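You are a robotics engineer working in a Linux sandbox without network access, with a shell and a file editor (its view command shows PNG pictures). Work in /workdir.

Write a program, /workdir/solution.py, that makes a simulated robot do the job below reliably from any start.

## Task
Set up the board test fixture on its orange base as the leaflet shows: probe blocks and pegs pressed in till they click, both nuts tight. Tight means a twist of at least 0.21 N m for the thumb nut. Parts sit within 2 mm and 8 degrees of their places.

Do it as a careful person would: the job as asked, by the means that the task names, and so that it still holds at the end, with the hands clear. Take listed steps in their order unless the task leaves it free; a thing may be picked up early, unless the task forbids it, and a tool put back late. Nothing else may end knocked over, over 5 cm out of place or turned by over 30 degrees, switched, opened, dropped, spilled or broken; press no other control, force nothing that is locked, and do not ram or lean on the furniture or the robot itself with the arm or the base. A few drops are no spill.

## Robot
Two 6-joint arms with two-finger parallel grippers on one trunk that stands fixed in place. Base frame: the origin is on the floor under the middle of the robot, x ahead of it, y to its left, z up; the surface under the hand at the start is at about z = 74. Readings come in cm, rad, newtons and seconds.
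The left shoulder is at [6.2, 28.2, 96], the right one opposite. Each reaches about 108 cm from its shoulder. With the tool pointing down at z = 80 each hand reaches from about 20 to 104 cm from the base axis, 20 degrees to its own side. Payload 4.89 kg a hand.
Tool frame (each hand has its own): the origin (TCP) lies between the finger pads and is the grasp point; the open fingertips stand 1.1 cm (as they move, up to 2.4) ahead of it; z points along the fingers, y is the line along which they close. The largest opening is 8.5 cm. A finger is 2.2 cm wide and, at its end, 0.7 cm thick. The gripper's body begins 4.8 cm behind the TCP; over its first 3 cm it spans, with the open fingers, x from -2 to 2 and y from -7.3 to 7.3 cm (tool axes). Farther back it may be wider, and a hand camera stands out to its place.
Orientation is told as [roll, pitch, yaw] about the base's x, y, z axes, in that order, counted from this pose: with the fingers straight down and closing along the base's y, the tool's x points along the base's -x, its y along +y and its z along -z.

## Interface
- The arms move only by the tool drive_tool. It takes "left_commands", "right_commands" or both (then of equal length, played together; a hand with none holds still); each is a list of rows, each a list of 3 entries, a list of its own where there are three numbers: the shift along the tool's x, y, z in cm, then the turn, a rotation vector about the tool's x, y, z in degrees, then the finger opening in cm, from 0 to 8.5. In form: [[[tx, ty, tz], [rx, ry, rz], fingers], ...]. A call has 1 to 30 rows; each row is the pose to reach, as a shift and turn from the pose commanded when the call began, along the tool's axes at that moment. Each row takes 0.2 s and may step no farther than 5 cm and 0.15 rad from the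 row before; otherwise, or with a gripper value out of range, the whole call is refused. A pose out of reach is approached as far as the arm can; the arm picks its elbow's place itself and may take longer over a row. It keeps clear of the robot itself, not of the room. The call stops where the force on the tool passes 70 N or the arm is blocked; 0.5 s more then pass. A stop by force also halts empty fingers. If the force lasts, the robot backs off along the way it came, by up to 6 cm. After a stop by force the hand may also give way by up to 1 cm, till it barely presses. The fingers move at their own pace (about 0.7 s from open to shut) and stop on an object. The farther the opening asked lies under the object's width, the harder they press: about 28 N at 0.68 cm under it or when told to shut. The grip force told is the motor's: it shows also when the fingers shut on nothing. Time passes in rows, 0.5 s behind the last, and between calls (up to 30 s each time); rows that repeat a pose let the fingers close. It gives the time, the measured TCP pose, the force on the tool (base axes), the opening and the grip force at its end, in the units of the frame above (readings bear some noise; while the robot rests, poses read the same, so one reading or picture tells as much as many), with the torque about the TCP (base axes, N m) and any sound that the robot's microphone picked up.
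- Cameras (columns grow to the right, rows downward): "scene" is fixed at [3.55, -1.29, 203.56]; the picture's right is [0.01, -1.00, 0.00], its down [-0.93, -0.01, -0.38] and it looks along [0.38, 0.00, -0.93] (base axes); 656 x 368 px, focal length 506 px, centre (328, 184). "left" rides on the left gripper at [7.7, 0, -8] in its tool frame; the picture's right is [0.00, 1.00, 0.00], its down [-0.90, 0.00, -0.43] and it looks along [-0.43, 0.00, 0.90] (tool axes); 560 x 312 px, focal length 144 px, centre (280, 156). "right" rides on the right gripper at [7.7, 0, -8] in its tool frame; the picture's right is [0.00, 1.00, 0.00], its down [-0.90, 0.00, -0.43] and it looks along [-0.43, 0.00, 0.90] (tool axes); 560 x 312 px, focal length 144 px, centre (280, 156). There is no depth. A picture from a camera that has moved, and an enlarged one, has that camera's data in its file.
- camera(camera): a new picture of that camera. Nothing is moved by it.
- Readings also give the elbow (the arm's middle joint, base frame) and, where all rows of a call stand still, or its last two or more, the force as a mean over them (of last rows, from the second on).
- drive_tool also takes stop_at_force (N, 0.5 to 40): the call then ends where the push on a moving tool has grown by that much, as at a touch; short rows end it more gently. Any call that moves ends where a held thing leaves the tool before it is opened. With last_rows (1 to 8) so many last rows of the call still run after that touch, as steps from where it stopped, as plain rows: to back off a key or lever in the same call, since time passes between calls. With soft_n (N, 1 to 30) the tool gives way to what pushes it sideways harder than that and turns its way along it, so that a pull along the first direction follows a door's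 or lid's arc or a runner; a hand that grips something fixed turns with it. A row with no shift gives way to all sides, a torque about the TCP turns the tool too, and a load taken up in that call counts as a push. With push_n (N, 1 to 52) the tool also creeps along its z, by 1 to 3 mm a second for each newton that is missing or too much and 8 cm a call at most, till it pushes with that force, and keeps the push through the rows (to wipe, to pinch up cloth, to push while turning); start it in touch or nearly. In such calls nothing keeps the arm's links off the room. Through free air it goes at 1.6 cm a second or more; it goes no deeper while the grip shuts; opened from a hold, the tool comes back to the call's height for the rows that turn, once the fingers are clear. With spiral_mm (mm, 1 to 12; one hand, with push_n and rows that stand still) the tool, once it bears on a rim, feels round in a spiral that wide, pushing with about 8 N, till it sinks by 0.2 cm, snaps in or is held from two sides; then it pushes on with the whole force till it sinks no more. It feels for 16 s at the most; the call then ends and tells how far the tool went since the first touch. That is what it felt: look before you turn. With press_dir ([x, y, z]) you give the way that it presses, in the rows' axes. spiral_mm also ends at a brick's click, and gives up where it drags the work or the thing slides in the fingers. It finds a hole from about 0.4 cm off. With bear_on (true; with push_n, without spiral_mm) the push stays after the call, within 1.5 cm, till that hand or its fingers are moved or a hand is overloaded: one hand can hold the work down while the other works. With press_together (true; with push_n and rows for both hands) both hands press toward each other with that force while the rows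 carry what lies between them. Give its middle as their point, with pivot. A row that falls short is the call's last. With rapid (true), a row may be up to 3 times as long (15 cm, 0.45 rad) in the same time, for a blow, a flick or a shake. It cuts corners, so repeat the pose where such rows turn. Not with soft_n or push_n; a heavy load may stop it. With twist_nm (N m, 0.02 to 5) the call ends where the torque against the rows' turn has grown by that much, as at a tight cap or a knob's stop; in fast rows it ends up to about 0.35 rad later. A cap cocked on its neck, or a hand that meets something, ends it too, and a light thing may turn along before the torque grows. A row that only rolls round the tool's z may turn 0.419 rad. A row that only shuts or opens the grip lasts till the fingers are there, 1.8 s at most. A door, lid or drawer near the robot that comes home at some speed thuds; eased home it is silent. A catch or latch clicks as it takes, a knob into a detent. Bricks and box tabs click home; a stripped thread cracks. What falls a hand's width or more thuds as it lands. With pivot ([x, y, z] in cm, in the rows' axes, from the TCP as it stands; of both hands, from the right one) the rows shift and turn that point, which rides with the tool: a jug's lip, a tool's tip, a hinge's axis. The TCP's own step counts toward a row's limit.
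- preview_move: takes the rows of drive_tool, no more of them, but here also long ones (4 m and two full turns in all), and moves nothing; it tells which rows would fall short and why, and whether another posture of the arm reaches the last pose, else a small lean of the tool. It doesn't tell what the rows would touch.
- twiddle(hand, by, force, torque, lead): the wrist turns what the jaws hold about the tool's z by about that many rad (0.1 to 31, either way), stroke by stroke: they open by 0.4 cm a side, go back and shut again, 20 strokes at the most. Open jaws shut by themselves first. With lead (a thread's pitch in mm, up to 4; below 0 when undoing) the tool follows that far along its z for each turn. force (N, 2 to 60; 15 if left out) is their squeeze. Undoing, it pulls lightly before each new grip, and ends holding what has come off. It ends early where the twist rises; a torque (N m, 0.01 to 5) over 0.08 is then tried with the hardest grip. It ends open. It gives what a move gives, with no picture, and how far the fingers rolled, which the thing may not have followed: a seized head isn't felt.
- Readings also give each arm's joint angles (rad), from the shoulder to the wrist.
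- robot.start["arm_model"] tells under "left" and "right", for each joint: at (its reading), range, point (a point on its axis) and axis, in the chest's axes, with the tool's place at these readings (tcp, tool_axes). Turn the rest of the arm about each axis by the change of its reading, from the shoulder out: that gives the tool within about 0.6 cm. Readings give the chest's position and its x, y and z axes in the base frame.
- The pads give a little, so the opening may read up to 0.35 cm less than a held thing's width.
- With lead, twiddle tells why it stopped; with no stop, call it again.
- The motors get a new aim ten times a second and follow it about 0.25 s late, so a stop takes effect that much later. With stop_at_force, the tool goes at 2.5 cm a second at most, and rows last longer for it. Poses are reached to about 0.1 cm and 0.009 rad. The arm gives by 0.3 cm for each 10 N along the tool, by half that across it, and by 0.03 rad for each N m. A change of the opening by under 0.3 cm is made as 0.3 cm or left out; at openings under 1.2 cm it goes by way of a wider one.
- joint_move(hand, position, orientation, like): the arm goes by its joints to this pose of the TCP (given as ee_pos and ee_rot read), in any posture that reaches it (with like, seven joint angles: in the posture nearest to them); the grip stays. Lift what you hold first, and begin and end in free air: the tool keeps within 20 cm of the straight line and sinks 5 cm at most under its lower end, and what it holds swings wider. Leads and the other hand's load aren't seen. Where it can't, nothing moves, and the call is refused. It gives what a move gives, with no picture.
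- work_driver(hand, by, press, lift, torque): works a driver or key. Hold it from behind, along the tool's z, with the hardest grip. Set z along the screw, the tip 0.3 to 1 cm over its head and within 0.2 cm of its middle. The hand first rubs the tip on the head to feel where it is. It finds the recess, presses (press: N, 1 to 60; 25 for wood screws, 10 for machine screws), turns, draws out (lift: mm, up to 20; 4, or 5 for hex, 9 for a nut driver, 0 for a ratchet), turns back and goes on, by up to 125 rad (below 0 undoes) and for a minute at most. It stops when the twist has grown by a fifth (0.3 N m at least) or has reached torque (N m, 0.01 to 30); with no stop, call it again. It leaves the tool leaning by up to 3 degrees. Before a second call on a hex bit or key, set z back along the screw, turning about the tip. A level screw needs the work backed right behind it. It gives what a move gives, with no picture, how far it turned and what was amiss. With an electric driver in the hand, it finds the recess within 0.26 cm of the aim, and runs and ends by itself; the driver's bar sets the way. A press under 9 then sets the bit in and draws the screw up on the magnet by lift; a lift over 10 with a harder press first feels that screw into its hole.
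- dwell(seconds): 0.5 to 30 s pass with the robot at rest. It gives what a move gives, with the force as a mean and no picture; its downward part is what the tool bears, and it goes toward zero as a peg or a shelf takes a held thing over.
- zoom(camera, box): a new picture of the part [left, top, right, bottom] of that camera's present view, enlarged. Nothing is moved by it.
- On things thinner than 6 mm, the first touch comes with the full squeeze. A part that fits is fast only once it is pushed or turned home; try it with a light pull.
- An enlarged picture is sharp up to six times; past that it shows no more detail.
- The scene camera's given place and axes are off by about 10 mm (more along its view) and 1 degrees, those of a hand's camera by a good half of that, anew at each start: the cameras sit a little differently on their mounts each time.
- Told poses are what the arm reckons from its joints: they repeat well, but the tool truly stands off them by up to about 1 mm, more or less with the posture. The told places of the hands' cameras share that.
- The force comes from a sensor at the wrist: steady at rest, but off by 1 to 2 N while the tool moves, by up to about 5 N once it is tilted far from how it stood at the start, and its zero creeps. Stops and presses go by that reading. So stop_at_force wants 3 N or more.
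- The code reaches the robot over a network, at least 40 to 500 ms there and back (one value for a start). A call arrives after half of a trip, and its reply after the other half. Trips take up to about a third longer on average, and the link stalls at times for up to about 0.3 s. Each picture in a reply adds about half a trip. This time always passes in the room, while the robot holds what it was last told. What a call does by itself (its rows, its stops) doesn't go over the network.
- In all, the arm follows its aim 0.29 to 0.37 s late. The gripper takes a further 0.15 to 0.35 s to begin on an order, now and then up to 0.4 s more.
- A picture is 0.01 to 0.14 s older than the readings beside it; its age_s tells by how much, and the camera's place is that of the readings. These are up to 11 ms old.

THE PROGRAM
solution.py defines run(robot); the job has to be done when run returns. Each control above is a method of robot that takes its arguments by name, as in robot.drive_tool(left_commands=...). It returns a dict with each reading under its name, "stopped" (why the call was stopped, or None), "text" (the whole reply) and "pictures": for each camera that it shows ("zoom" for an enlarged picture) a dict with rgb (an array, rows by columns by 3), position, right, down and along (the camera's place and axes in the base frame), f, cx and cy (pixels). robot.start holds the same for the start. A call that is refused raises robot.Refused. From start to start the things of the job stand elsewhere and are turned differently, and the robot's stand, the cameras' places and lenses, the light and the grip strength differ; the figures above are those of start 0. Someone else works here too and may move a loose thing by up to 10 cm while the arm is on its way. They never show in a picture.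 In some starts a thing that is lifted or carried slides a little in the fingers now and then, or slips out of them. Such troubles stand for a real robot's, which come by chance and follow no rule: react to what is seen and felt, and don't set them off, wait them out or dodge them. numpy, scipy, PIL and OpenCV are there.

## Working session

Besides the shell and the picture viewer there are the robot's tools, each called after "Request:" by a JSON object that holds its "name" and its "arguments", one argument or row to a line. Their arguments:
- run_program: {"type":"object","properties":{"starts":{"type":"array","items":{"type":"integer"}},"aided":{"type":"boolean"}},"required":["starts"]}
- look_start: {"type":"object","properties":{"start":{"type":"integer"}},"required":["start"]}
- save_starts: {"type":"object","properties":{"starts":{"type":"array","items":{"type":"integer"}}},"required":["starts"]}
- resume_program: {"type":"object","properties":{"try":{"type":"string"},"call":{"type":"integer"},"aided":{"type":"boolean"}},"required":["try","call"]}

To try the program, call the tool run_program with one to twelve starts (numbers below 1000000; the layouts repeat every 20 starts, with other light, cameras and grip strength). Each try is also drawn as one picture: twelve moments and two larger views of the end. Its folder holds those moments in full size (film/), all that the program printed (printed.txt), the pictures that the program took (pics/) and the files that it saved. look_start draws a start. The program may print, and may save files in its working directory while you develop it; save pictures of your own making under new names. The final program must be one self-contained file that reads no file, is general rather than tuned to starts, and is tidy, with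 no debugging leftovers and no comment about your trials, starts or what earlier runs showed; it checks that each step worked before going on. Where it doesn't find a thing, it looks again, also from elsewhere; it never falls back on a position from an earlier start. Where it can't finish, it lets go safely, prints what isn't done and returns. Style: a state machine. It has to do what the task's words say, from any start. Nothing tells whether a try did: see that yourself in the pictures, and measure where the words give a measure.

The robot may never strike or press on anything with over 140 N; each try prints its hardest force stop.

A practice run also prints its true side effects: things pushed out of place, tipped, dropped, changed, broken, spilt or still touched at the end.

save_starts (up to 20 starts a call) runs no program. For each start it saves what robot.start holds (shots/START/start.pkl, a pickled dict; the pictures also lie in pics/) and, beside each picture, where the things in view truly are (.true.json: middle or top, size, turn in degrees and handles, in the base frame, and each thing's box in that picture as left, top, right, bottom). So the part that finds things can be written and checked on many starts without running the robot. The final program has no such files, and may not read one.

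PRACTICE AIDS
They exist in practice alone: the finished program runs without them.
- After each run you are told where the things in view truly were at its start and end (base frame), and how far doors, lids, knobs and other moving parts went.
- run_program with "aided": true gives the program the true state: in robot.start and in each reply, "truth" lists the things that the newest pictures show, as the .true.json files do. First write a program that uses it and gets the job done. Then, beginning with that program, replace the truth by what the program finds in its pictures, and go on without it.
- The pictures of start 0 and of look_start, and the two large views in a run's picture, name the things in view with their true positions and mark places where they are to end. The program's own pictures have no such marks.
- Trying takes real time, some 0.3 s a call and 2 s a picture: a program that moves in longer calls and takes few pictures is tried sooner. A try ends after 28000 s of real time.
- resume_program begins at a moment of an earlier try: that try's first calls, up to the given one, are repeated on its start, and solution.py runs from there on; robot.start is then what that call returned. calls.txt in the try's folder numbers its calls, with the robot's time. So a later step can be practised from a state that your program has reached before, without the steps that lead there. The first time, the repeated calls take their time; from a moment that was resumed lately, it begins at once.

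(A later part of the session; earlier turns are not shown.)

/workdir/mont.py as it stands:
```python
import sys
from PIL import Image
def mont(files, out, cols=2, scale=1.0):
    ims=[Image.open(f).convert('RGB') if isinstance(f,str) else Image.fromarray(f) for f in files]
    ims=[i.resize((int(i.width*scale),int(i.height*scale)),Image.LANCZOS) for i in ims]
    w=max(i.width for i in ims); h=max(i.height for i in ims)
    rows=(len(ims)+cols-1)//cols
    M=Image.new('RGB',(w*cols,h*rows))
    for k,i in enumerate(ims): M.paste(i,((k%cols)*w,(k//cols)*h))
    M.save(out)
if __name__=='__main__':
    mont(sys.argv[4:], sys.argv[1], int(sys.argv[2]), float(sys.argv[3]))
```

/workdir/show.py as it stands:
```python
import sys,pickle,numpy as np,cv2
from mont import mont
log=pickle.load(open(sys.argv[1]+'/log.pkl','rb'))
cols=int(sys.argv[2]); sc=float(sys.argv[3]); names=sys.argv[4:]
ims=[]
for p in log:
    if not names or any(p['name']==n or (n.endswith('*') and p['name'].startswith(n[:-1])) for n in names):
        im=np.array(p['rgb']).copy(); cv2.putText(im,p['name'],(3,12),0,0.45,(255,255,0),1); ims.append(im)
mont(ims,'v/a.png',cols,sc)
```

View /workdir/v/b.png

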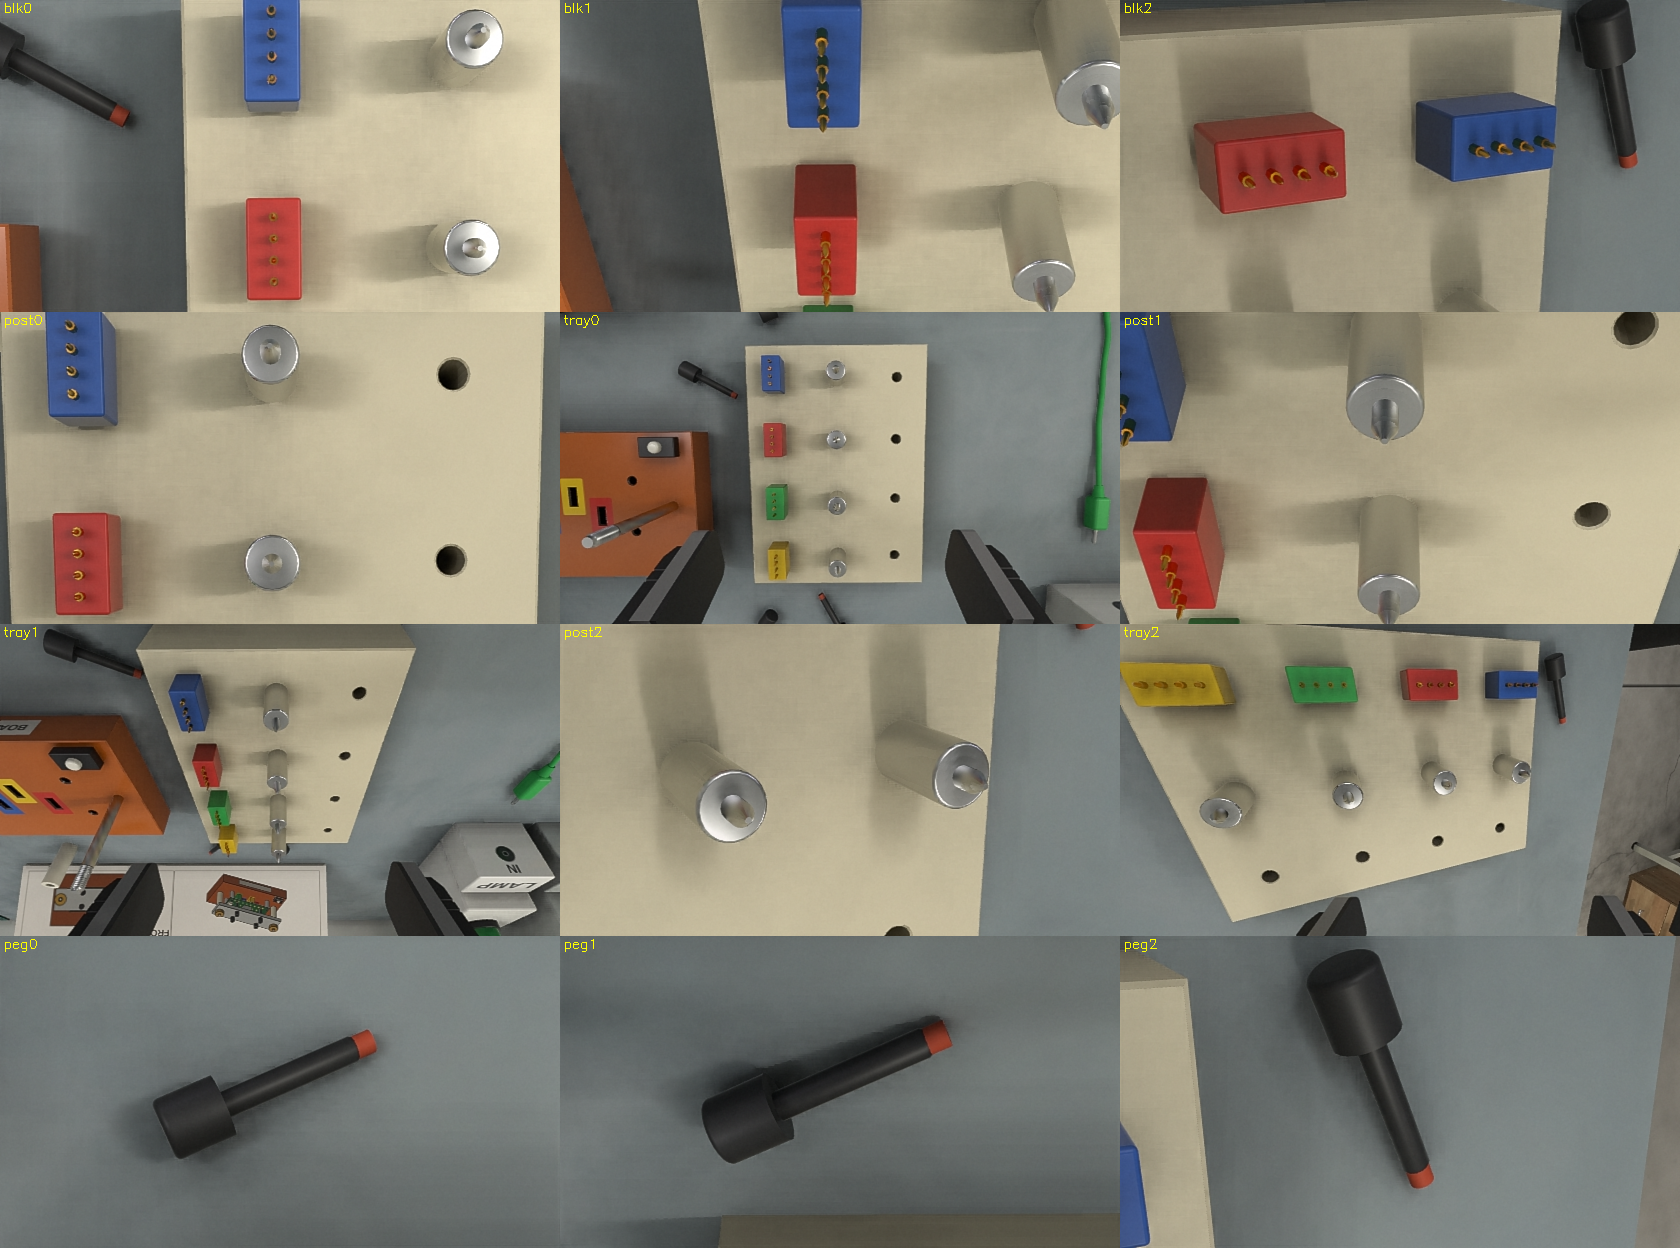

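View /workdir/v/c.png

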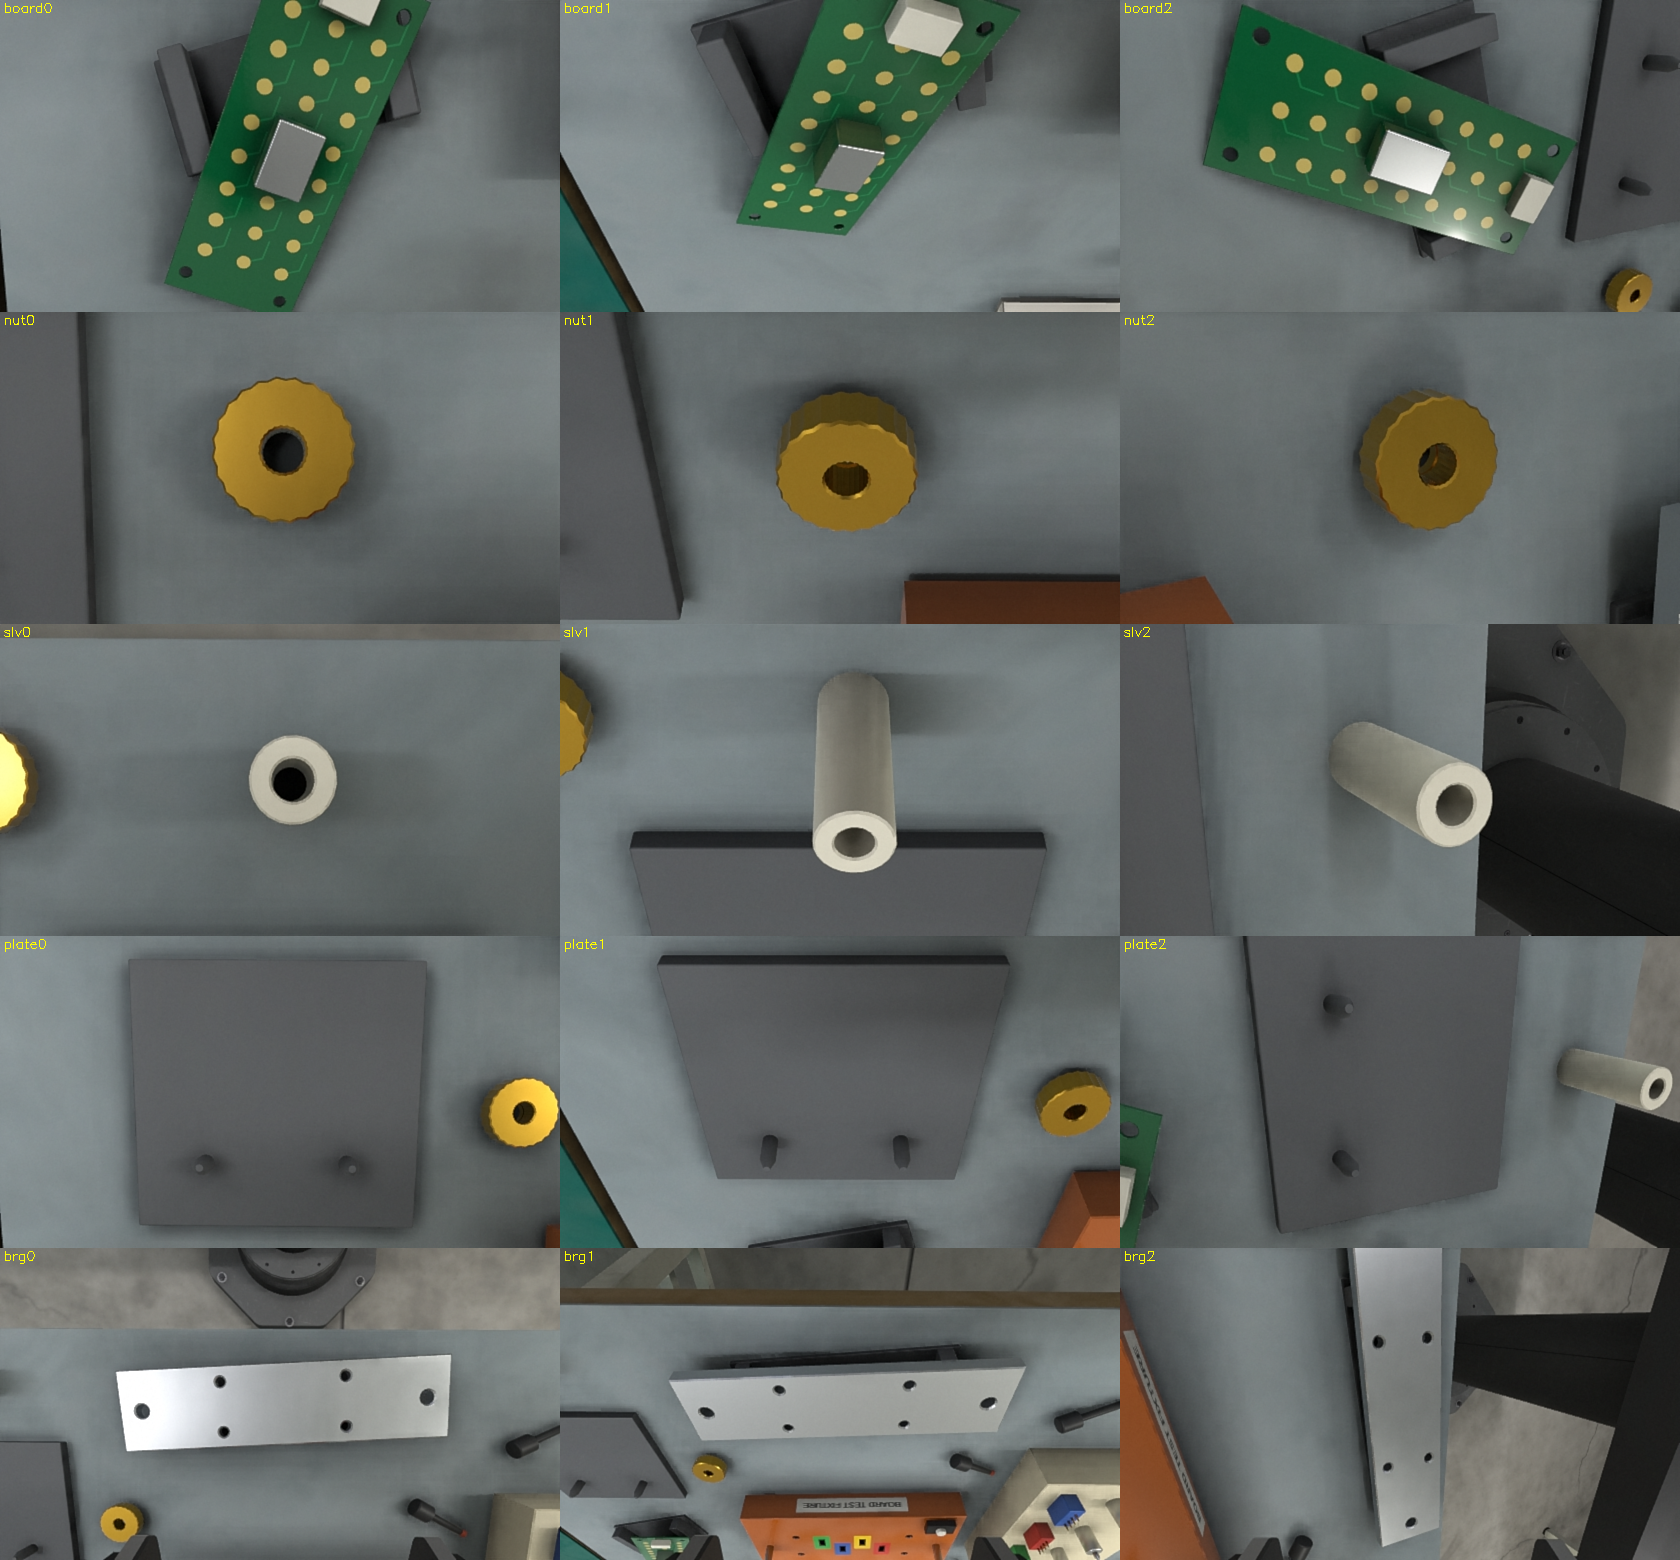

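View /workdir/v/a.png

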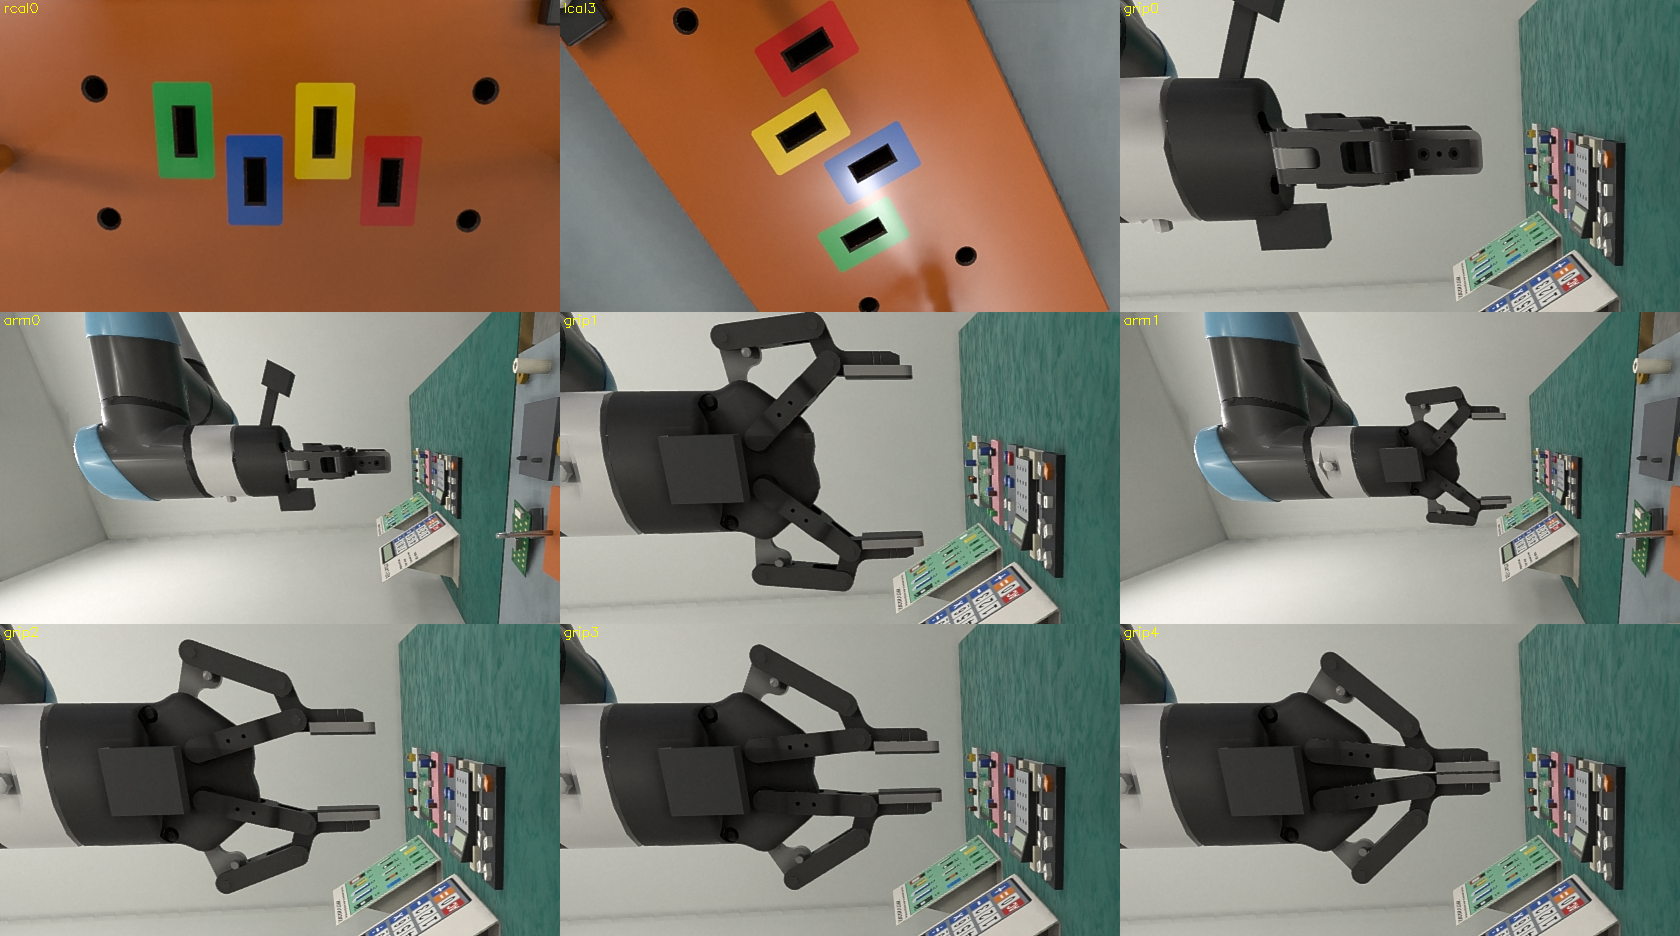

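```bash
cd /workdir; cat > t2.py << 'EOF'
import pickle,numpy as np,cv2
from scipy.optimize import least_squares
from scipy.spatial.transform import Rotation as Rot
log=pickle.load(open('runs/004_start0/log.pkl','rb'))
def cam(p,c):
    R=np.array([p['right'],p['down'],p['along']]).T; u,_,vt=np.linalg.svd(R); R=u@vt
    return np.array(p['position'])+R@c[:3], R@Rot.from_rotvec(c[3:6]).as_matrix()
def proj(p,c,P):
    o,R=cam(p,c); q=(P-o)@R
    return q[...,:2]/q[...,2:]*p['f']*(1+c[6] if len(c)>6 else 1)+[p['cx'],p['cy']]
def back(p,c,uv,z):
    o,R=cam(p,c); d=R@np.array([(uv[0]-p['cx'])/p['f'],(uv[1]-p['cy'])/p['f'],1]); return o+d*(z-o[2])/d[2]
def blobs(p):
    im=np.array(p['rgb']); m=(im.max(2)<55).astype(np.uint8)
    n,l,st,ce=cv2.connectedComponentsWithStats(m)
    out=[]
    for k in range(1,n):
        x,y,w,h,a=st[k]
        if a<60 or a>2000 or x<3 or y<3 or x+w>557 or y+h>309: continue
        out.append(ce[k]+0.5)
    return out
if __name__=='__main__':
  for p in log:
    if 'cal' in p['name']:
        B=sorted([back(p,np.zeros(6),b,77.2) for b in blobs(p)],key=lambda b:b[1])
        print(p['name'],' '.join('(%.2f %.2f)'%(b[0],b[1]) for b in B))
EOF
python3 t2.py
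```

```text
rcal0 (65.96 -7.98) (61.59 -7.95) (62.94 -5.16) (64.62 -2.88) (62.98 -0.59) (64.66 1.69) (66.04 4.50) (61.66 4.50)
rcal1 (62.70 -5.24) (64.38 -2.96) (62.73 -0.66) (64.41 1.63) (61.41 4.47)
rcal2 (61.78 -8.11) (63.14 -5.32) (64.81 -3.04) (63.17 -0.74) (64.84 1.54) (66.21 4.34)
rcal3 (61.32 -8.24) (62.69 -5.45) (64.35 -3.18) (62.70 -0.89) (64.37 1.38) (65.72 4.17)
rcal4 (65.93 -7.94) (61.60 -7.91) (62.95 -5.13) (64.61 -2.87) (62.98 -0.58) (64.65 1.67) (66.00 4.48) (61.66 4.49)
rcal5 (66.04 -7.88) (61.66 -7.86) (63.03 -5.05) (64.71 -2.78) (63.06 -0.47) (64.74 1.83) (66.13 4.64) (61.75 4.64)
rcal6 (65.95 -7.98) (61.61 -7.94) (62.95 -5.18) (64.60 -2.92) (62.96 -0.65) (64.62 1.61) (65.98 4.40) (61.65 4.41)
rcal7 (66.00 -7.94) (61.65 -7.91) (63.00 -5.13) (64.67 -2.85) (63.03 -0.57) (64.69 1.71) (66.08 4.50) (61.73 4.52)
rcal8 (65.99 -7.86) (61.68 -7.84) (63.02 -5.08) (64.69 -2.81) (63.03 -0.55) (64.71 1.69) (66.06 4.46) (61.75 4.48) (59.18 6.79) (67.19 10.04)
lcal0 (61.41 -8.44) (65.74 -8.42) (62.74 -5.65) (64.37 -3.37) (62.73 -1.09) (64.37 1.18) (65.67 3.96) (61.37 3.98)
lcal1 (63.05 -5.68) (64.70 -3.39) (63.03 -1.12) (64.67 1.15) (61.68 3.93)
lcal2 (61.28 -8.13) (62.62 -5.34) (64.27 -3.07) (62.61 -0.80) (64.26 1.49)
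lcal3 (65.82 -7.84) (62.82 -5.08) (64.48 -2.81) (62.81 -0.56) (64.46 1.72) (61.45 4.51)
lcal4 (61.35 -8.50) (65.71 -8.47) (62.69 -5.68) (64.35 -3.39) (62.66 -1.12) (64.32 1.16) (61.30 3.97) (65.65 3.97)
lcal5 (61.44 -8.40) (65.74 -8.37) (62.74 -5.61) (64.37 -3.34) (62.71 -1.08) (64.33 1.19) (61.36 3.95) (65.66 3.97)
lcal6 (61.34 -8.50) (65.69 -8.48) (62.68 -5.69) (64.33 -3.40) (62.67 -1.12) (64.33 1.16) (61.34 3.96) (65.67 3.97)
lcal7 (61.40 -8.42) (65.70 -8.39) (62.72 -5.64) (64.34 -3.36) (62.71 -1.10) (64.31 1.16) (65.63 3.94) (61.35 3.95)
lcal8 (61.35 -8.38) (65.63 -8.34) (62.66 -5.61) (64.30 -3.35) (62.66 -1.11) (64.25 1.15) (61.30 3.92) (65.59 3.93) (58.49 6.01) (58.78 6.31) (65.99 11.39)
```

```bash
cd /workdir; cat > meas.py << 'EOF'
import pickle,numpy as np,cv2
from scipy.optimize import least_squares
from scipy.spatial.transform import Rotation as Rot
from t2 import cam,proj,back
def rect(cx,cy,hx,hy,z,n=6,m=0.8):
    s=np.linspace(-m,m,n); P=[];T=[]
    for sx in(-1,1):
        P+=[[cx+sx*hx,cy+t*hy,z] for t in s]; T+=[[0,sx,0]]*n
        P+=[[cx+t*hx,cy+sx*hy,z] for t in s]; T+=[[-sx,0,0]]*n
    return np.array(P,float),np.array(T,float)
def circ(cx,cy,r,z,n=16):
    a=np.arange(n)*2*np.pi/n
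    return np.c_[cx+r*np.cos(a),cy+r*np.sin(a),np.full(n,z)],np.c_[-np.sin(a),np.cos(a),0*a]
def cat(L): return np.vstack([l[0] for l in L]),np.vstack([l[1] for l in L])
def edges(p,c,P,T,K):
    uv=proj(p,c,P); t=proj(p,c,P+0.01*T)-uv; t/=np.linalg.norm(t,axis=1,keepdims=True); n=np.c_[t[:,1],-t[:,0]]
    if 'fl' not in p: p['fl']=cv2.GaussianBlur(np.array(p['rgb']).astype(np.float32),(0,0),0.7)
    s=np.arange(-K-1,K+1.01,0.5); prof=0
    for a in(-1,0,1):
        g=(uv[:,None]+s[None,:,None]*n[:,None]+a*t[:,None]-0.5).astype(np.float32)
        prof=prof+cv2.remap(p['fl'],g[...,0],g[...,1],cv2.INTER_LINEAR)/3
    g=np.linalg.norm(prof[:,4:]-prof[:,:-4],axis=2); s=s[2:-2]
    k=np.clip(g.argmax(1),1,len(s)-2); i=np.arange(len(k)); a,b,d=g[i,k-1],g[i,k],g[i,k+1]
    off=s[k]+0.5*np.clip(0.5*(a-d)/np.minimum(a-2*b+d,-1e-6),-1,1)
    H,W=p['fl'].shape[:2]
    ok=(b>12)&(uv[:,0]>K+2)&(uv[:,0]<W-K-2)&(uv[:,1]>K+2)&(uv[:,1]<H-K-2)&(np.abs(off)<K-0.3)
    return uv+off[:,None]*n,n,ok
def pose(x,P): return P@Rot.from_rotvec(x[3:6]).as_matrix().T+x[:3]
def draw(p,c,P,sc=2):
    im=cv2.resize(np.array(p['rgb']),None,fx=sc,fy=sc,interpolation=cv2.INTER_CUBIC)
    for u in proj(p,c,P): cv2.circle(im,(int(u[0]*sc),int(u[1]*sc)),1,(255,0,255),-1)
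    return im
EOF
cat > t3.py << 'EOF'
from meas import *
from t2 import blobs,log
V=[p for p in log if 'cal' in p['name'] or 'wide' in p['name']]
def geom(g):
    L=[circ(sx*g[0],sy*g[1],g[2],0) for sx in(-1,1) for sy in(-1,1)]
    L+=[rect((i-1.5)*g[3],g[4]*(1,-1,1,-1)[i],g[5],g[6],0) for i in range(4)]
    L+=[rect(0,0,g[7],g[8],0,20,0.95)]
    return cat(L)
g0=np.array([6.2,2.2,0.4,2.28,0.84,0.95,1.6,11,6])
# blob init
pts=np.array([[sx*6.2,sy*2.2,0] for sx in(-1,1) for sy in(-1,1)]+[[(i-1.5)*2.28,0.84*(1,-1,1,-1)[i],0] for i in range(4)])
b0=np.array([63.7,-2,77.2,0,0,-np.pi/2]); obs=[]
for p in V:
    if 'cal' not in p['name']: continue
    W=pose(b0,pts)
    for b in blobs(p):
        d=np.linalg.norm(W-back(p,np.zeros(6),b,77.2),axis=1)
        if d.min()<0.9: obs.append((p,d.argmin(),b))
def un(x): return {'right':x[:7],'left':x[7:14]},x[14:20],x[20:]
def r1(x):
    C,b,g=un(x); W=pose(b,pts)
    return np.concatenate([proj(p,C[p['hand']],W[k])-u for p,k,u in obs]+[x[[6,13]]*1e4])
x=least_squares(r1,np.r_[np.zeros(14),b0,g0],loss='soft_l1').x
np.set_printoptions(precision=3,suppress=True,linewidth=150)
print(x)
for K in(4,3,2):
    C,b,g=un(x); P,T=geom(g); Rb=Rot.from_rotvec(b[3:]).as_matrix()
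    E=[edges(p,C[p['hand']],pose(b,P),T@Rb.T,K) for p in V]
    def r2(x,split=False):
        C,b,g=un(x); W=pose(b,geom(g)[0])
        r=[((proj(p,C[p['hand']],W)-u)*n).sum(1)[ok] for p,(u,n,ok) in zip(V,E)]
        return r if split else np.concatenate(r)
    x=least_squares(r2,x,loss='soft_l1',f_scale=0.5).x
    print(un(x))
for p,r in zip(V,r2(x,True)): print(p['name'],len(r),'%.2f %.2f'%(np.median(np.abs(r)),r.std()),end=' | ')
pickle.dump(un(x)[0],open('cal004.pkl','wb'))
EOF
python3 t3.py
```

```text
[-0.17   0.144 -0.092  0.007 -0.001 -0.014 -0.     0.224  0.061 -0.102 -0.008  0.002 -0.005 -0.    63.756 -1.976 77.309 -0.016  0.013 -1.562  6.452
  1.963  1.082  2.165  0.638  1.437  2.882  8.791  6.503]
({'right': array([-0.184, -0.041,  1.052, -0.003, -0.004,  0.002, -0.059]), 'left': array([ 0.222, -0.125,  0.787, -0.018, -0.001,  0.011, -0.049])}, array([63.729, -1.989, 77.318, -0.007,  0.018, -1.575]), array([ 6.537,  1.802,  0.849,  2.281, -2.017,  1.349,  0.349,  8.951,  6.33 ]))
({'right': array([-0.164, -0.012,  0.694,  0.002, -0.005,  0.005, -0.026]), 'left': array([ 0.247, -0.135,  0.687, -0.015, -0.003,  0.015, -0.027])}, array([63.745, -1.988, 77.311,  0.001,  0.007, -1.581]), array([ 6.405,  1.795,  0.787,  2.261, -2.232,  1.327,  0.336,  8.835,  6.145]))
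({'right': array([-0.168, -0.025,  0.54 ,  0.003, -0.005,  0.007, -0.01 ]), 'left': array([ 0.245, -0.14 ,  0.525, -0.013, -0.003,  0.016, -0.01 ])}, array([63.756, -1.99 , 77.288,  0.002,  0.005, -1.583]), array([ 6.325,  1.777,  0.776,  2.242,  0.894,  1.322, -6.458,  8.775,  6.078]))
rcal0 35 0.52 0.73 | rwide0 81 0.16 0.50 | rcal1 44 0.27 0.45 | rwide1 78 0.20 0.44 | rcal2 46 0.35 0.53 | rwide2 78 0.18 0.40 | rcal3 56 0.63 0.69 | rwide3 80 0.26 0.43 | rcal4 36 0.28 0.52 | rwide4 84 0.19 0.48 | rcal5 41 1.22 1.27 | rwide5 79 0.22 0.50 | rcal6 43 1.08 1.13 | rwide6 82 0.21 0.42 | rcal7 58 0.41 0.60 | rwide7 76 0.24 0.51 | rcal8 76 0.23 0.37 | rwide8 90 0.20 0.48 | lcal0 34 0.28 0.63 | lwide0 83 0.21 0.50 | lcal1 47 0.35 0.58 | lwide1 82 0.17 0.52 | lcal2 48 0.45 0.51 | lwide2 78 0.20 0.36 | lcal3 57 0.51 0.68 | lwide3 84 0.27 0.51 | lcal4 36 0.76 0.89 | lwide4 89 0.45 0.56 | lcal5 47 0.38 0.58 | lwide5 83 0.18 0.42 | lcal6 43 0.54 0.53 | lwide6 82 0.23 0.43 | lcal7 61 0.44 0.68 | lwide7 86 0.41 0.62 | lcal8 81 0.30 0.50 | lwide8 92 0.14 0.46 | 
```

```bash
cd /workdir; sed -i 's/^x=least_squares(r1,np.r_\[np.zeros(14),b0,g0\],loss=.soft_l1.).x/x=np.r_[least_squares(r1,np.r_[np.zeros(14),b0],loss="soft_l1").x,g0]/; s/for K in(4,3,2)/for K in(5,4,3,2)/; s/^    print(un(x))/    pass/' t3.py; echo "print(); print(un(x))" >> t3.py; python3 t3.py
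```

```text
[-0.17   0.144 -0.092  0.007 -0.001 -0.014 -0.     0.224  0.061 -0.102 -0.008  0.002 -0.005 -0.    63.756 -1.976 77.309 -0.016  0.013 -1.562  6.2
  2.2    0.4    2.28   0.84   0.95   1.6   11.     6.   ]
rcal0 160 0.28 0.34 | rwide0 238 0.21 0.31 | rcal1 141 0.28 0.42 | rwide1 221 0.20 0.29 | rcal2 145 0.22 0.45 | rwide2 221 0.24 0.31 | rcal3 149 0.40 0.59 | rwide3 224 0.25 0.35 | rcal4 160 0.12 0.26 | rwide4 238 0.24 0.29 | rcal5 154 1.19 1.18 | rwide5 238 0.26 0.34 | rcal6 185 0.66 0.79 | rwide6 239 0.21 0.28 | rcal7 185 0.34 0.46 | rwide7 237 0.28 0.39 | rcal8 237 0.16 0.38 | rwide8 236 0.27 0.35 | lcal0 160 0.35 0.33 | lwide0 236 0.21 0.32 | lcal1 136 0.29 0.49 | lwide1 220 0.12 0.21 | lcal2 139 0.16 0.38 | lwide2 219 0.13 0.23 | lcal3 158 0.47 0.53 | lwide3 222 0.23 0.30 | lcal4 160 0.69 0.73 | lwide4 236 0.33 0.46 | lcal5 184 0.46 0.64 | lwide5 237 0.21 0.26 | lcal6 159 0.70 0.95 | lwide6 238 0.29 0.37 | lcal7 184 0.36 0.46 | lwide7 238 0.36 0.46 | lcal8 238 0.15 0.36 | lwide8 237 0.21 0.30 | 
({'right': array([-0.151, -0.015,  0.601,  0.005, -0.004, -0.   , -0.005]), 'left': array([ 0.249, -0.118,  0.609, -0.01 , -0.002,  0.01 , -0.006])}, array([63.748, -1.987, 77.313,  0.003,  0.002, -1.577]), array([ 6.058,  2.12 ,  0.391,  2.221,  0.808,  0.917,  1.522, 11.062,  6.016]))
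```

```bash
cd /workdir; cat >> t3.py << 'EOF'
g=np.array([6,2.1,0.39,2.2,0.8,0.9,1.5,11,6])
def full(y): return np.r_[y[:6],0,y[6:12],0,y[12:15],0,0,y[15],g]
y=np.r_[x[:6],x[7:13],x[14:17],x[19]]
for K in (3,2):
    C,b,_=un(full(y)); P,T=geom(g); Rb=Rot.from_rotvec(b[3:]).as_matrix()
    E=[edges(p,C[p['hand']],pose(b,P),T@Rb.T,K) for p in V]
    y=least_squares(lambda y:r2(full(y)),y,loss='soft_l1',f_scale=0.5).x
print(y)
for p,r in zip(V,r2(full(y),True)): print('%.2f'%(np.median(np.abs(r))),end=' ')
pickle.dump(un(full(y))[0],open('cal004.pkl','wb'))
EOF
python3 t3.py | tail -2; cat > t4.py << 'EOF'
from meas import *
from t2 import log
np.set_printoptions(precision=2,suppress=True,linewidth=150)
C=pickle.load(open('cal004.pkl','rb')); L={p['name']:p for p in log}
def tri(**k):
    o=[(L[n],np.array([u[0]%560,u[1]%312])) for n,u in k.items()]
    s=least_squares(lambda X:np.concatenate([proj(p,C[p['hand']],X)-u for p,u in o]),back(o[0][0],C[o[0][0]['hand']],o[0][1],76))
    return s.x,round(np.abs(s.fun).max(),1)
def bk(n,u,z): return back(L[n],C[L[n]['hand']],[u[0]%560,u[1]%312],z)
if __name__=='__main__':
  print('red corner',tri(blk0=(247,198),blk1=(795,219),blk2=(1344,129)),tri(blk0=(301,298),blk1=(856,295),blk2=(1224,213)))
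  print('pin',tri(blk0=(273,282),blk1=(826,304),blk2=(1253,187)))
  print('post top',tri(post0=(272,563),post1=(1389,596),post2=(731,806)),'tip',tri(post0=(270,352),post1=(1385,442),post2=(988,790)))
  print('tray hole',tri(post0=(451,560),post1=(1591,514)),tri(tray0=(896,377),tray1=(359,693),tray2=(1499,827)),tri(tray0=(894,555),tray1=(328,830),tray2=(1270,876)))
  print('tray corner',tri(tray0=(927,345),tray1=(416,648),tray2=(1526,847)),tri(tray0=(922,582),tray1=(347,843),tray2=(1233,921)),tri(tray0=(746,346),tray1=(137,650),tray2=(1540,641)))
  print('peg tip',tri(peg0=(374,1040),peg1=(947,1031),peg2=(1423,1184)),'head',tri(peg0=(165,1129),peg1=(716,1133),peg2=(1341,968)))
  print('nut',tri(nut0=(284,450),nut1=(846,478),nut2=(1438,463)))
  print('slv',tri(slv0=(293,780),slv1=(855,842),slv2=(1455,805)))
  print('plate',tri(plate0=(129,961),plate1=(657,965)),tri(plate0=(427,962),plate1=(1010,966)),tri(plate0=(139,1224),plate1=(718,1179),plate2=(1282,1232)),tri(plate0=(413,1226),plate1=(955,1179),plate2=(1497,1187)))
  print('pins',tri(plate0=(200,1167),plate1=(768,1168),plate2=(1349,1008)),tri(plate0=(352,1168),plate1=(903,1168),plate2=(1353,1171)))
  print('brg',tri(brg0=(142,1411),brg1=(706,1412)),tri(brg0=(427,1397),brg1=(989,1403),brg2=(1411,1522)),tri(brg0=(346,1376),brg1=(910,1385),brg2=(1428,1458)),tri(brg0=(346,1426),brg1=(904,1424),brg2=(1387,1467)),tri(brg0=(220,1381),brg1=(779,1390),brg2=(1427,1337)))
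  print('board holes',tri(board0=(186,272),board1=(754,217),board2=(1262,36)),tri(board0=(279,301),board1=(839,227),board2=(1230,154)),tri(board0=(404,17),board1=(985,28),board2=(1506,237)))
  print('can',tri(board0=(280,121),board1=(833,145),board2=(1450,151)),tri(board0=(325,137),board1=(884,152),board2=(1433,193)),tri(board0=(255,186),board1=(816,188),board2=(1389,130)))
  print('stud',tri(rwide0=(0,0),rwide1=(0,0)) if 0 else '')
EOF
python3 t4.py; python3 show.py runs/004_start0 3 1.0 rwide0 rwide5 rwide6
```

```text
[-0.137 -0.039  0.675  0.006 -0.003 -0.008  0.254 -0.146  0.66  -0.01  -0.001  0.002 63.748 -1.985 77.307 -1.569]
0.38 0.31 0.47 0.29 0.33 0.36 0.45 0.26 0.36 0.30 1.10 0.25 0.63 0.34 0.43 0.30 0.28 0.28 0.36 0.25 0.38 0.18 0.37 0.28 0.49 0.26 0.68 0.39 0.55 0.24 0.84 0.35 0.38 0.40 0.32 0.24 red corner (array([57.28, 15.4 , 79.78]), np.float64(1.1)) (array([59.62, 16.66, 79.78]), np.float64(0.8))
pin (array([59.21, 16.03, 80.41]), np.float64(1.2))
post top (array([58.46, 20.53, 80.43]), np.float64(1.3)) tip (array([53.87, 20.54, 81.31]), np.float64(5.2))
tray hole (array([58.45, 25.03, 78.  ]), np.float64(1.2)) (array([53.85, 25.03, 77.97]), np.float64(0.7)) (array([67.71, 25.06, 78.03]), np.float64(0.4))
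tray corner (array([51.48, 27.28, 77.97]), np.float64(0.7)) (array([70.  , 27.27, 78.07]), np.float64(0.8)) (array([51.49, 13.78, 77.99]), np.float64(0.6))
peg tip (array([46.13, 18.7 , 74.35]), np.float64(3.8)) head (array([48.11, 14.14, 74.94]), np.float64(2.5))
nut (array([ 53.72, -14.4 ,  75.48]), np.float64(1.5))
slv (array([ 43.41, -24.1 ,  79.3 ]), np.float64(0.8))
plate (array([ 47.85, -30.51,  74.78]), np.float64(0.1)) (array([ 47.83, -18.53,  74.88]), np.float64(0.2)) (array([ 58.19, -25.65,  78.81]), np.float64(150.1)) (array([ 54.61, -20.64,  80.33]), np.float64(84.6))
pins (array([ 55.95, -27.48,  76.7 ]), np.float64(0.7)) (array([ 55.97, -21.5 ,  76.62]), np.float64(0.9))
brg (array([ 45.47, -11.55,  76.83]), np.float64(0.5)) (array([44.47,  6.89, 76.84]), np.float64(0.4)) (array([43.19,  1.65, 76.82]), np.float64(0.1)) (array([46.38,  1.78, 76.81]), np.float64(0.5)) (array([43.6 , -6.43, 76.83]), np.float64(0.9))
board holes (array([ 74.19, -28.75,  75.3 ]), np.float64(0.8)) (array([ 75.6 , -24.85,  74.59]), np.float64(1.2)) (array([ 64.59, -20.51,  76.68]), np.float64(0.6))
can (array([ 68.27, -24.95,  77.59]), np.float64(3.1)) (array([ 68.77, -23.27,  77.31]), np.float64(1.2)) (array([ 70.55, -25.76,  77.26]), np.float64(1.3))
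stud 
```

View /workdir/v/a.png

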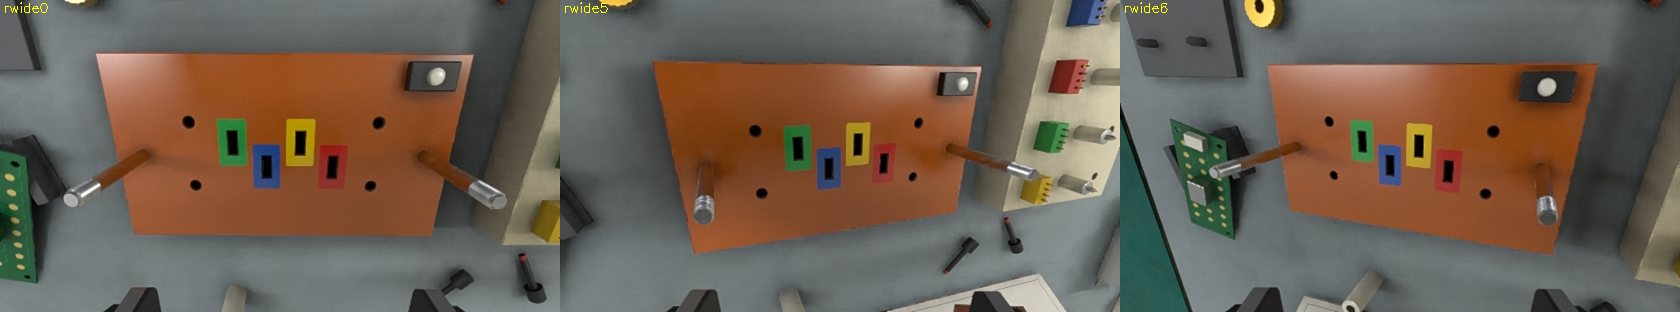

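```bash
cd /workdir
cat > t5.py << 'EOF'
import pickle,numpy as np
from mont import mont
ims=[]
for s in range(20):
    d=pickle.load(open(f'shots/{s}/start.pkl','rb'))
    for h in('left','right'): ims.append(np.array(d['pictures'][h]['rgb'])[:200,100:480])
    print(d['pictures']['left']['f'],d['pictures']['right']['f'],end=' ')
mont(ims,'v/a.png',6,0.75)
EOF
python3 t5.py
cat > t6.py << 'EOF'
from t4 import *
from mont import mont
def ortho(n,x,hx,hy,res):
    p=L[n]; xs=np.arange(-hx,hx,res)+res/2; ys=-(np.arange(-hy,hy,res)+res/2)
    G=np.stack(list(np.meshgrid(xs,ys))+[np.zeros((len(ys),len(xs)))],-1)
    uv=(proj(p,C[p['hand']],pose(x,G.reshape(-1,3))).reshape(G.shape[:2]+(2,))-0.5).astype(np.float32)
    return cv2.remap(np.array(p['rgb']),uv[...,0],uv[...,1],cv2.INTER_CUBIC)
def fit(names,geom,x,g,free,Ks=(8,5,3,2)):
    V=[L[n] for n in names]; x=np.array(x,float); g=np.array(g,float)
    for K in Ks:
        P,T=geom(g); Rb=Rot.from_rotvec(x[3:]).as_matrix()
        E=[edges(p,C[p['hand']],pose(x,P),T@Rb.T,K) for p in V]
        def r(y):
            xx=x.copy(); xx[free]=y[:len(free)]; W=pose(xx,geom(y[len(free):])[0])
            return np.concatenate([((proj(p,C[p['hand']],W)-u)*n).sum(1)[ok] for p,(u,n,ok) in zip(V,E)])
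        s=least_squares(r,np.r_[x[free],g],loss='soft_l1',f_scale=0.5); x[free]=s.x[:len(free)]; g=s.x[len(free):]
    print(names[0],np.round(x,3),np.round(g,3),len(s.fun),np.median(np.abs(s.fun)).round(2))
    return x,g
if __name__=='__main__':
    np.set_printoptions(precision=3)
    n3=lambda n:[n+str(i) for i in range(3)]
    fit(n3('nut'),lambda g:cat([circ(0,0,g[0],0,40),circ(0,0,g[1],0)]),[53.72,-14.4,75.48,0,0,0],[1.5,0.5],[0,1,2])
    fit(n3('slv'),lambda g:cat([circ(0,0,g[0],0,40),circ(0,0,g[1],0)]),[43.41,-24.1,79.3,0,0,0],[0.9,0.47],[0,1,2],(4,3,2))
    fit(n3('post'),lambda g:circ(0,0,g[0],0,40),[58.46,20.53,80.43,0,0,0],[0.65],[0,1,2],(4,3,2))
    fit(n3('blk'),lambda g:rect(0,0,g[0],g[1],0),[58.45,16.03,79.78,0,0,0],[1.2,0.65],[0,1,2,5],(4,3,2))
    fit(n3('tray'),lambda g:cat([rect(0,0,g[0],g[1],0,20)]+[circ((i-1.5)*g[2],g[3],g[4],0) for i in range(4)]),[60.75,20.53,78,0,0,0],[9.25,6.75,4.6,4.5,0.37],[0,1,2,5],(4,3,2))
    fit(n3('brg'),lambda g:cat([rect(0,0,g[0],g[1],0,20)]+[circ(s*g[2],0,g[3],0) for s in(-1,1)]+[circ(s*g[4],t*g[5],g[6],0) for s in(-1,1) for t in(-1,1)]),[44.97,-2.33,76.83,0,0,np.radians(-86.9)],[10.6,2.6,9.2,.5,4.1,1.6,.38],[0,1,2,5],(4,3,2))
    A,B,D=np.array([74.19,-28.75,75.3]),np.array([75.6,-24.85,74.59]),np.array([64.59,-20.51,76.68])
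    ex=(D-B)/np.linalg.norm(D-B); ez=np.cross(B-A,ex); ez*=np.sign(ez[2])/np.linalg.norm(ez); R=np.c_[ex,np.cross(ez,ex),ez]
    x,g=fit(n3('board'),lambda g:cat([rect(0,0,g[0],g[1],0,20)]+[circ(s*g[2],t*g[3],g[4],0) for s in(-1,1) for t in(-1,1)]),np.r_[(A+D)/2,Rot.from_matrix(R).as_rotvec()],[6.8,2.8,6,2.1,.28],list(range(6)),(5,4,3,2))
    ims=[ortho(n,x,7.5,3.5,0.02) for n in('board0','board2')]
    for im in ims:
        m=((im[...,0]>130)&(im[...,0].astype(int)-im[...,2]>45)).astype(np.uint8); n,l,st,ce=cv2.connectedComponentsWithStats(m)
        print([(round((c[0]+.5)*0.02-7.5,2),round(3.5-(c[1]+.5)*0.02,2),round(np.sqrt(s[4]/np.pi)*0.02,2)) for c,s in zip(ce[1:].tolist(),st[1:].tolist()) if s[4]>300].__repr__().replace('np.float64',''))
    Rb=Rot.from_rotvec(x[3:]).as_matrix()
    xc=np.r_[x[:3]+Rb[:,2]*1.3,x[3:]]
    xc2,_=fit(n3('board'),lambda g:rect(0,0,g[0],g[1],0),xc,[1.2,0.9],[0,1,2],(6,4,3,2)); print('can',(xc2[:3]-x[:3])@Rb)
    print('conn',[(tri(**k)[0]-x[:3])@Rb for k in (dict(board0=(367,22),board1=(946,31),board2=(1508,213)),dict(board0=(320,8),board1=(894,23),board2=(1530,172)))])
    print('stud',tri(rwide0=(72,200),rwide5=(704,213),rwide6=(1215,172)),tri(rwide0=(498,202),rwide5=(1034,175),rwide6=(1548,214)),'sw',tri(rwide0=(412,62),rwide5=(948,71),rwide6=(1521,72)),tri(rwide0=(455,90),rwide5=(975,95),rwide6=(1573,102)),tri(rwide0=(436,76),rwide5=(964,84),rwide6=(1547,87)))
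    mont(ims,'v/b.png',2,1)
EOF
python3 t6.py
```

```text
143.6 143.6 143.6 143.6 143.6 143.6 143.6 143.6 143.6 143.6 143.6 143.6 143.6 143.6 143.6 143.6 143.6 143.6 143.6 143.6 143.6 143.6 143.6 143.6 143.6 143.6 143.6 143.6 143.6 143.6 143.6 143.6 143.6 143.6 143.6 143.6 143.6 143.6 143.6 143.6 nut0 [ 53.74  -14.393  75.502   0.      0.      0.   ] [1.394 0.442] 136 0.52
slv0 [ 43.418 -24.1    79.317   0.      0.      0.   ] [0.899 0.438] 168 0.34
post0 [58.446 20.529 80.462  0.     0.     0.   ] [0.621] 96 0.66
blk0 [58.469 16.04  79.765  0.     0.     0.003] [1.198 0.64 ] 71 0.52
tray0 [60.772 20.532 78.022  0.     0.     0.001] [9.285 6.762 4.621 4.539 0.359] 415 0.34
brg0 [44.995 -2.317 76.841  0.     0.    -1.516] [10.602  2.564  9.209  0.461  4.008  1.598  0.322] 490 0.38
board0 [ 69.408 -24.632  75.975   0.286   0.176   2.763] [6.801 2.792 5.991 2.108 0.257] 342 0.42
[(-4.76, 1.67, (0.29)), (-3.39, 1.67, (0.29)), (-2.02, 1.67, (0.28)), (-0.66, 1.69, (0.26)), (0.71, 1.68, (0.27)), (2.06, 1.67, (0.28)), (3.42, 1.67, (0.28)), (4.79, 1.67, (0.28)), (-4.75, -0.01, (0.28)), (-3.38, -0.01, (0.28)), (3.42, -0.01, (0.28)), (-2.07, -0.01, (0.24)), (2.06, -0.01, (0.27)), (4.73, -0.01, (0.23)), (-4.74, -1.69, (0.28)), (-3.37, -1.7, (0.28)), (-2.01, -1.69, (0.28)), (2.06, -1.69, (0.28)), (3.42, -1.69, (0.28)), (4.79, -1.69, (0.28)), (-0.66, -1.71, (0.26)), (0.71, -1.71, (0.26))]
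[(-4.77, 1.67, (0.28)), (-3.4, 1.67, (0.28)), (-2.04, 1.68, (0.28)), (-0.67, 1.71, (0.25)), (0.7, 1.69, (0.26)), (2.05, 1.67, (0.28)), (3.42, 1.67, (0.28)), (4.79, 1.67, (0.28)), (-4.77, -0.01, (0.28)), (-3.4, -0.01, (0.28)), (-2.06, -0.01, (0.26)), (3.41, -0.01, (0.28)), (2.08, -0.01, (0.25)), (4.74, -0.01, (0.25)), (-4.77, -1.69, (0.28)), (-3.41, -1.7, (0.28)), (-2.04, -1.7, (0.28)), (-0.69, -1.7, (0.26)), (2.03, -1.69, (0.26)), (3.4, -1.69, (0.25)), (4.76, -1.69, (0.24)), (0.67, -1.71, (0.24))]
board0 [ 69.673 -24.499  77.264   0.286   0.176   2.763] [1.289 0.887] 64 0.28
can [ 0.031 -0.009  1.322]
conn [array([ 5.481, -1.022, -0.099]), array([5.328, 0.777, 0.074])]
stud (array([ 63.682, -11.151,  85.248]), np.float64(2.2)) (array([63.655,  7.211, 85.215]), np.float64(2.6)) sw (array([58.167,  5.141, 78.377]), np.float64(1.4)) (array([59.663,  8.073, 78.019]), np.float64(1.6)) (array([58.909,  6.598, 78.435]), np.float64(1.3))
```

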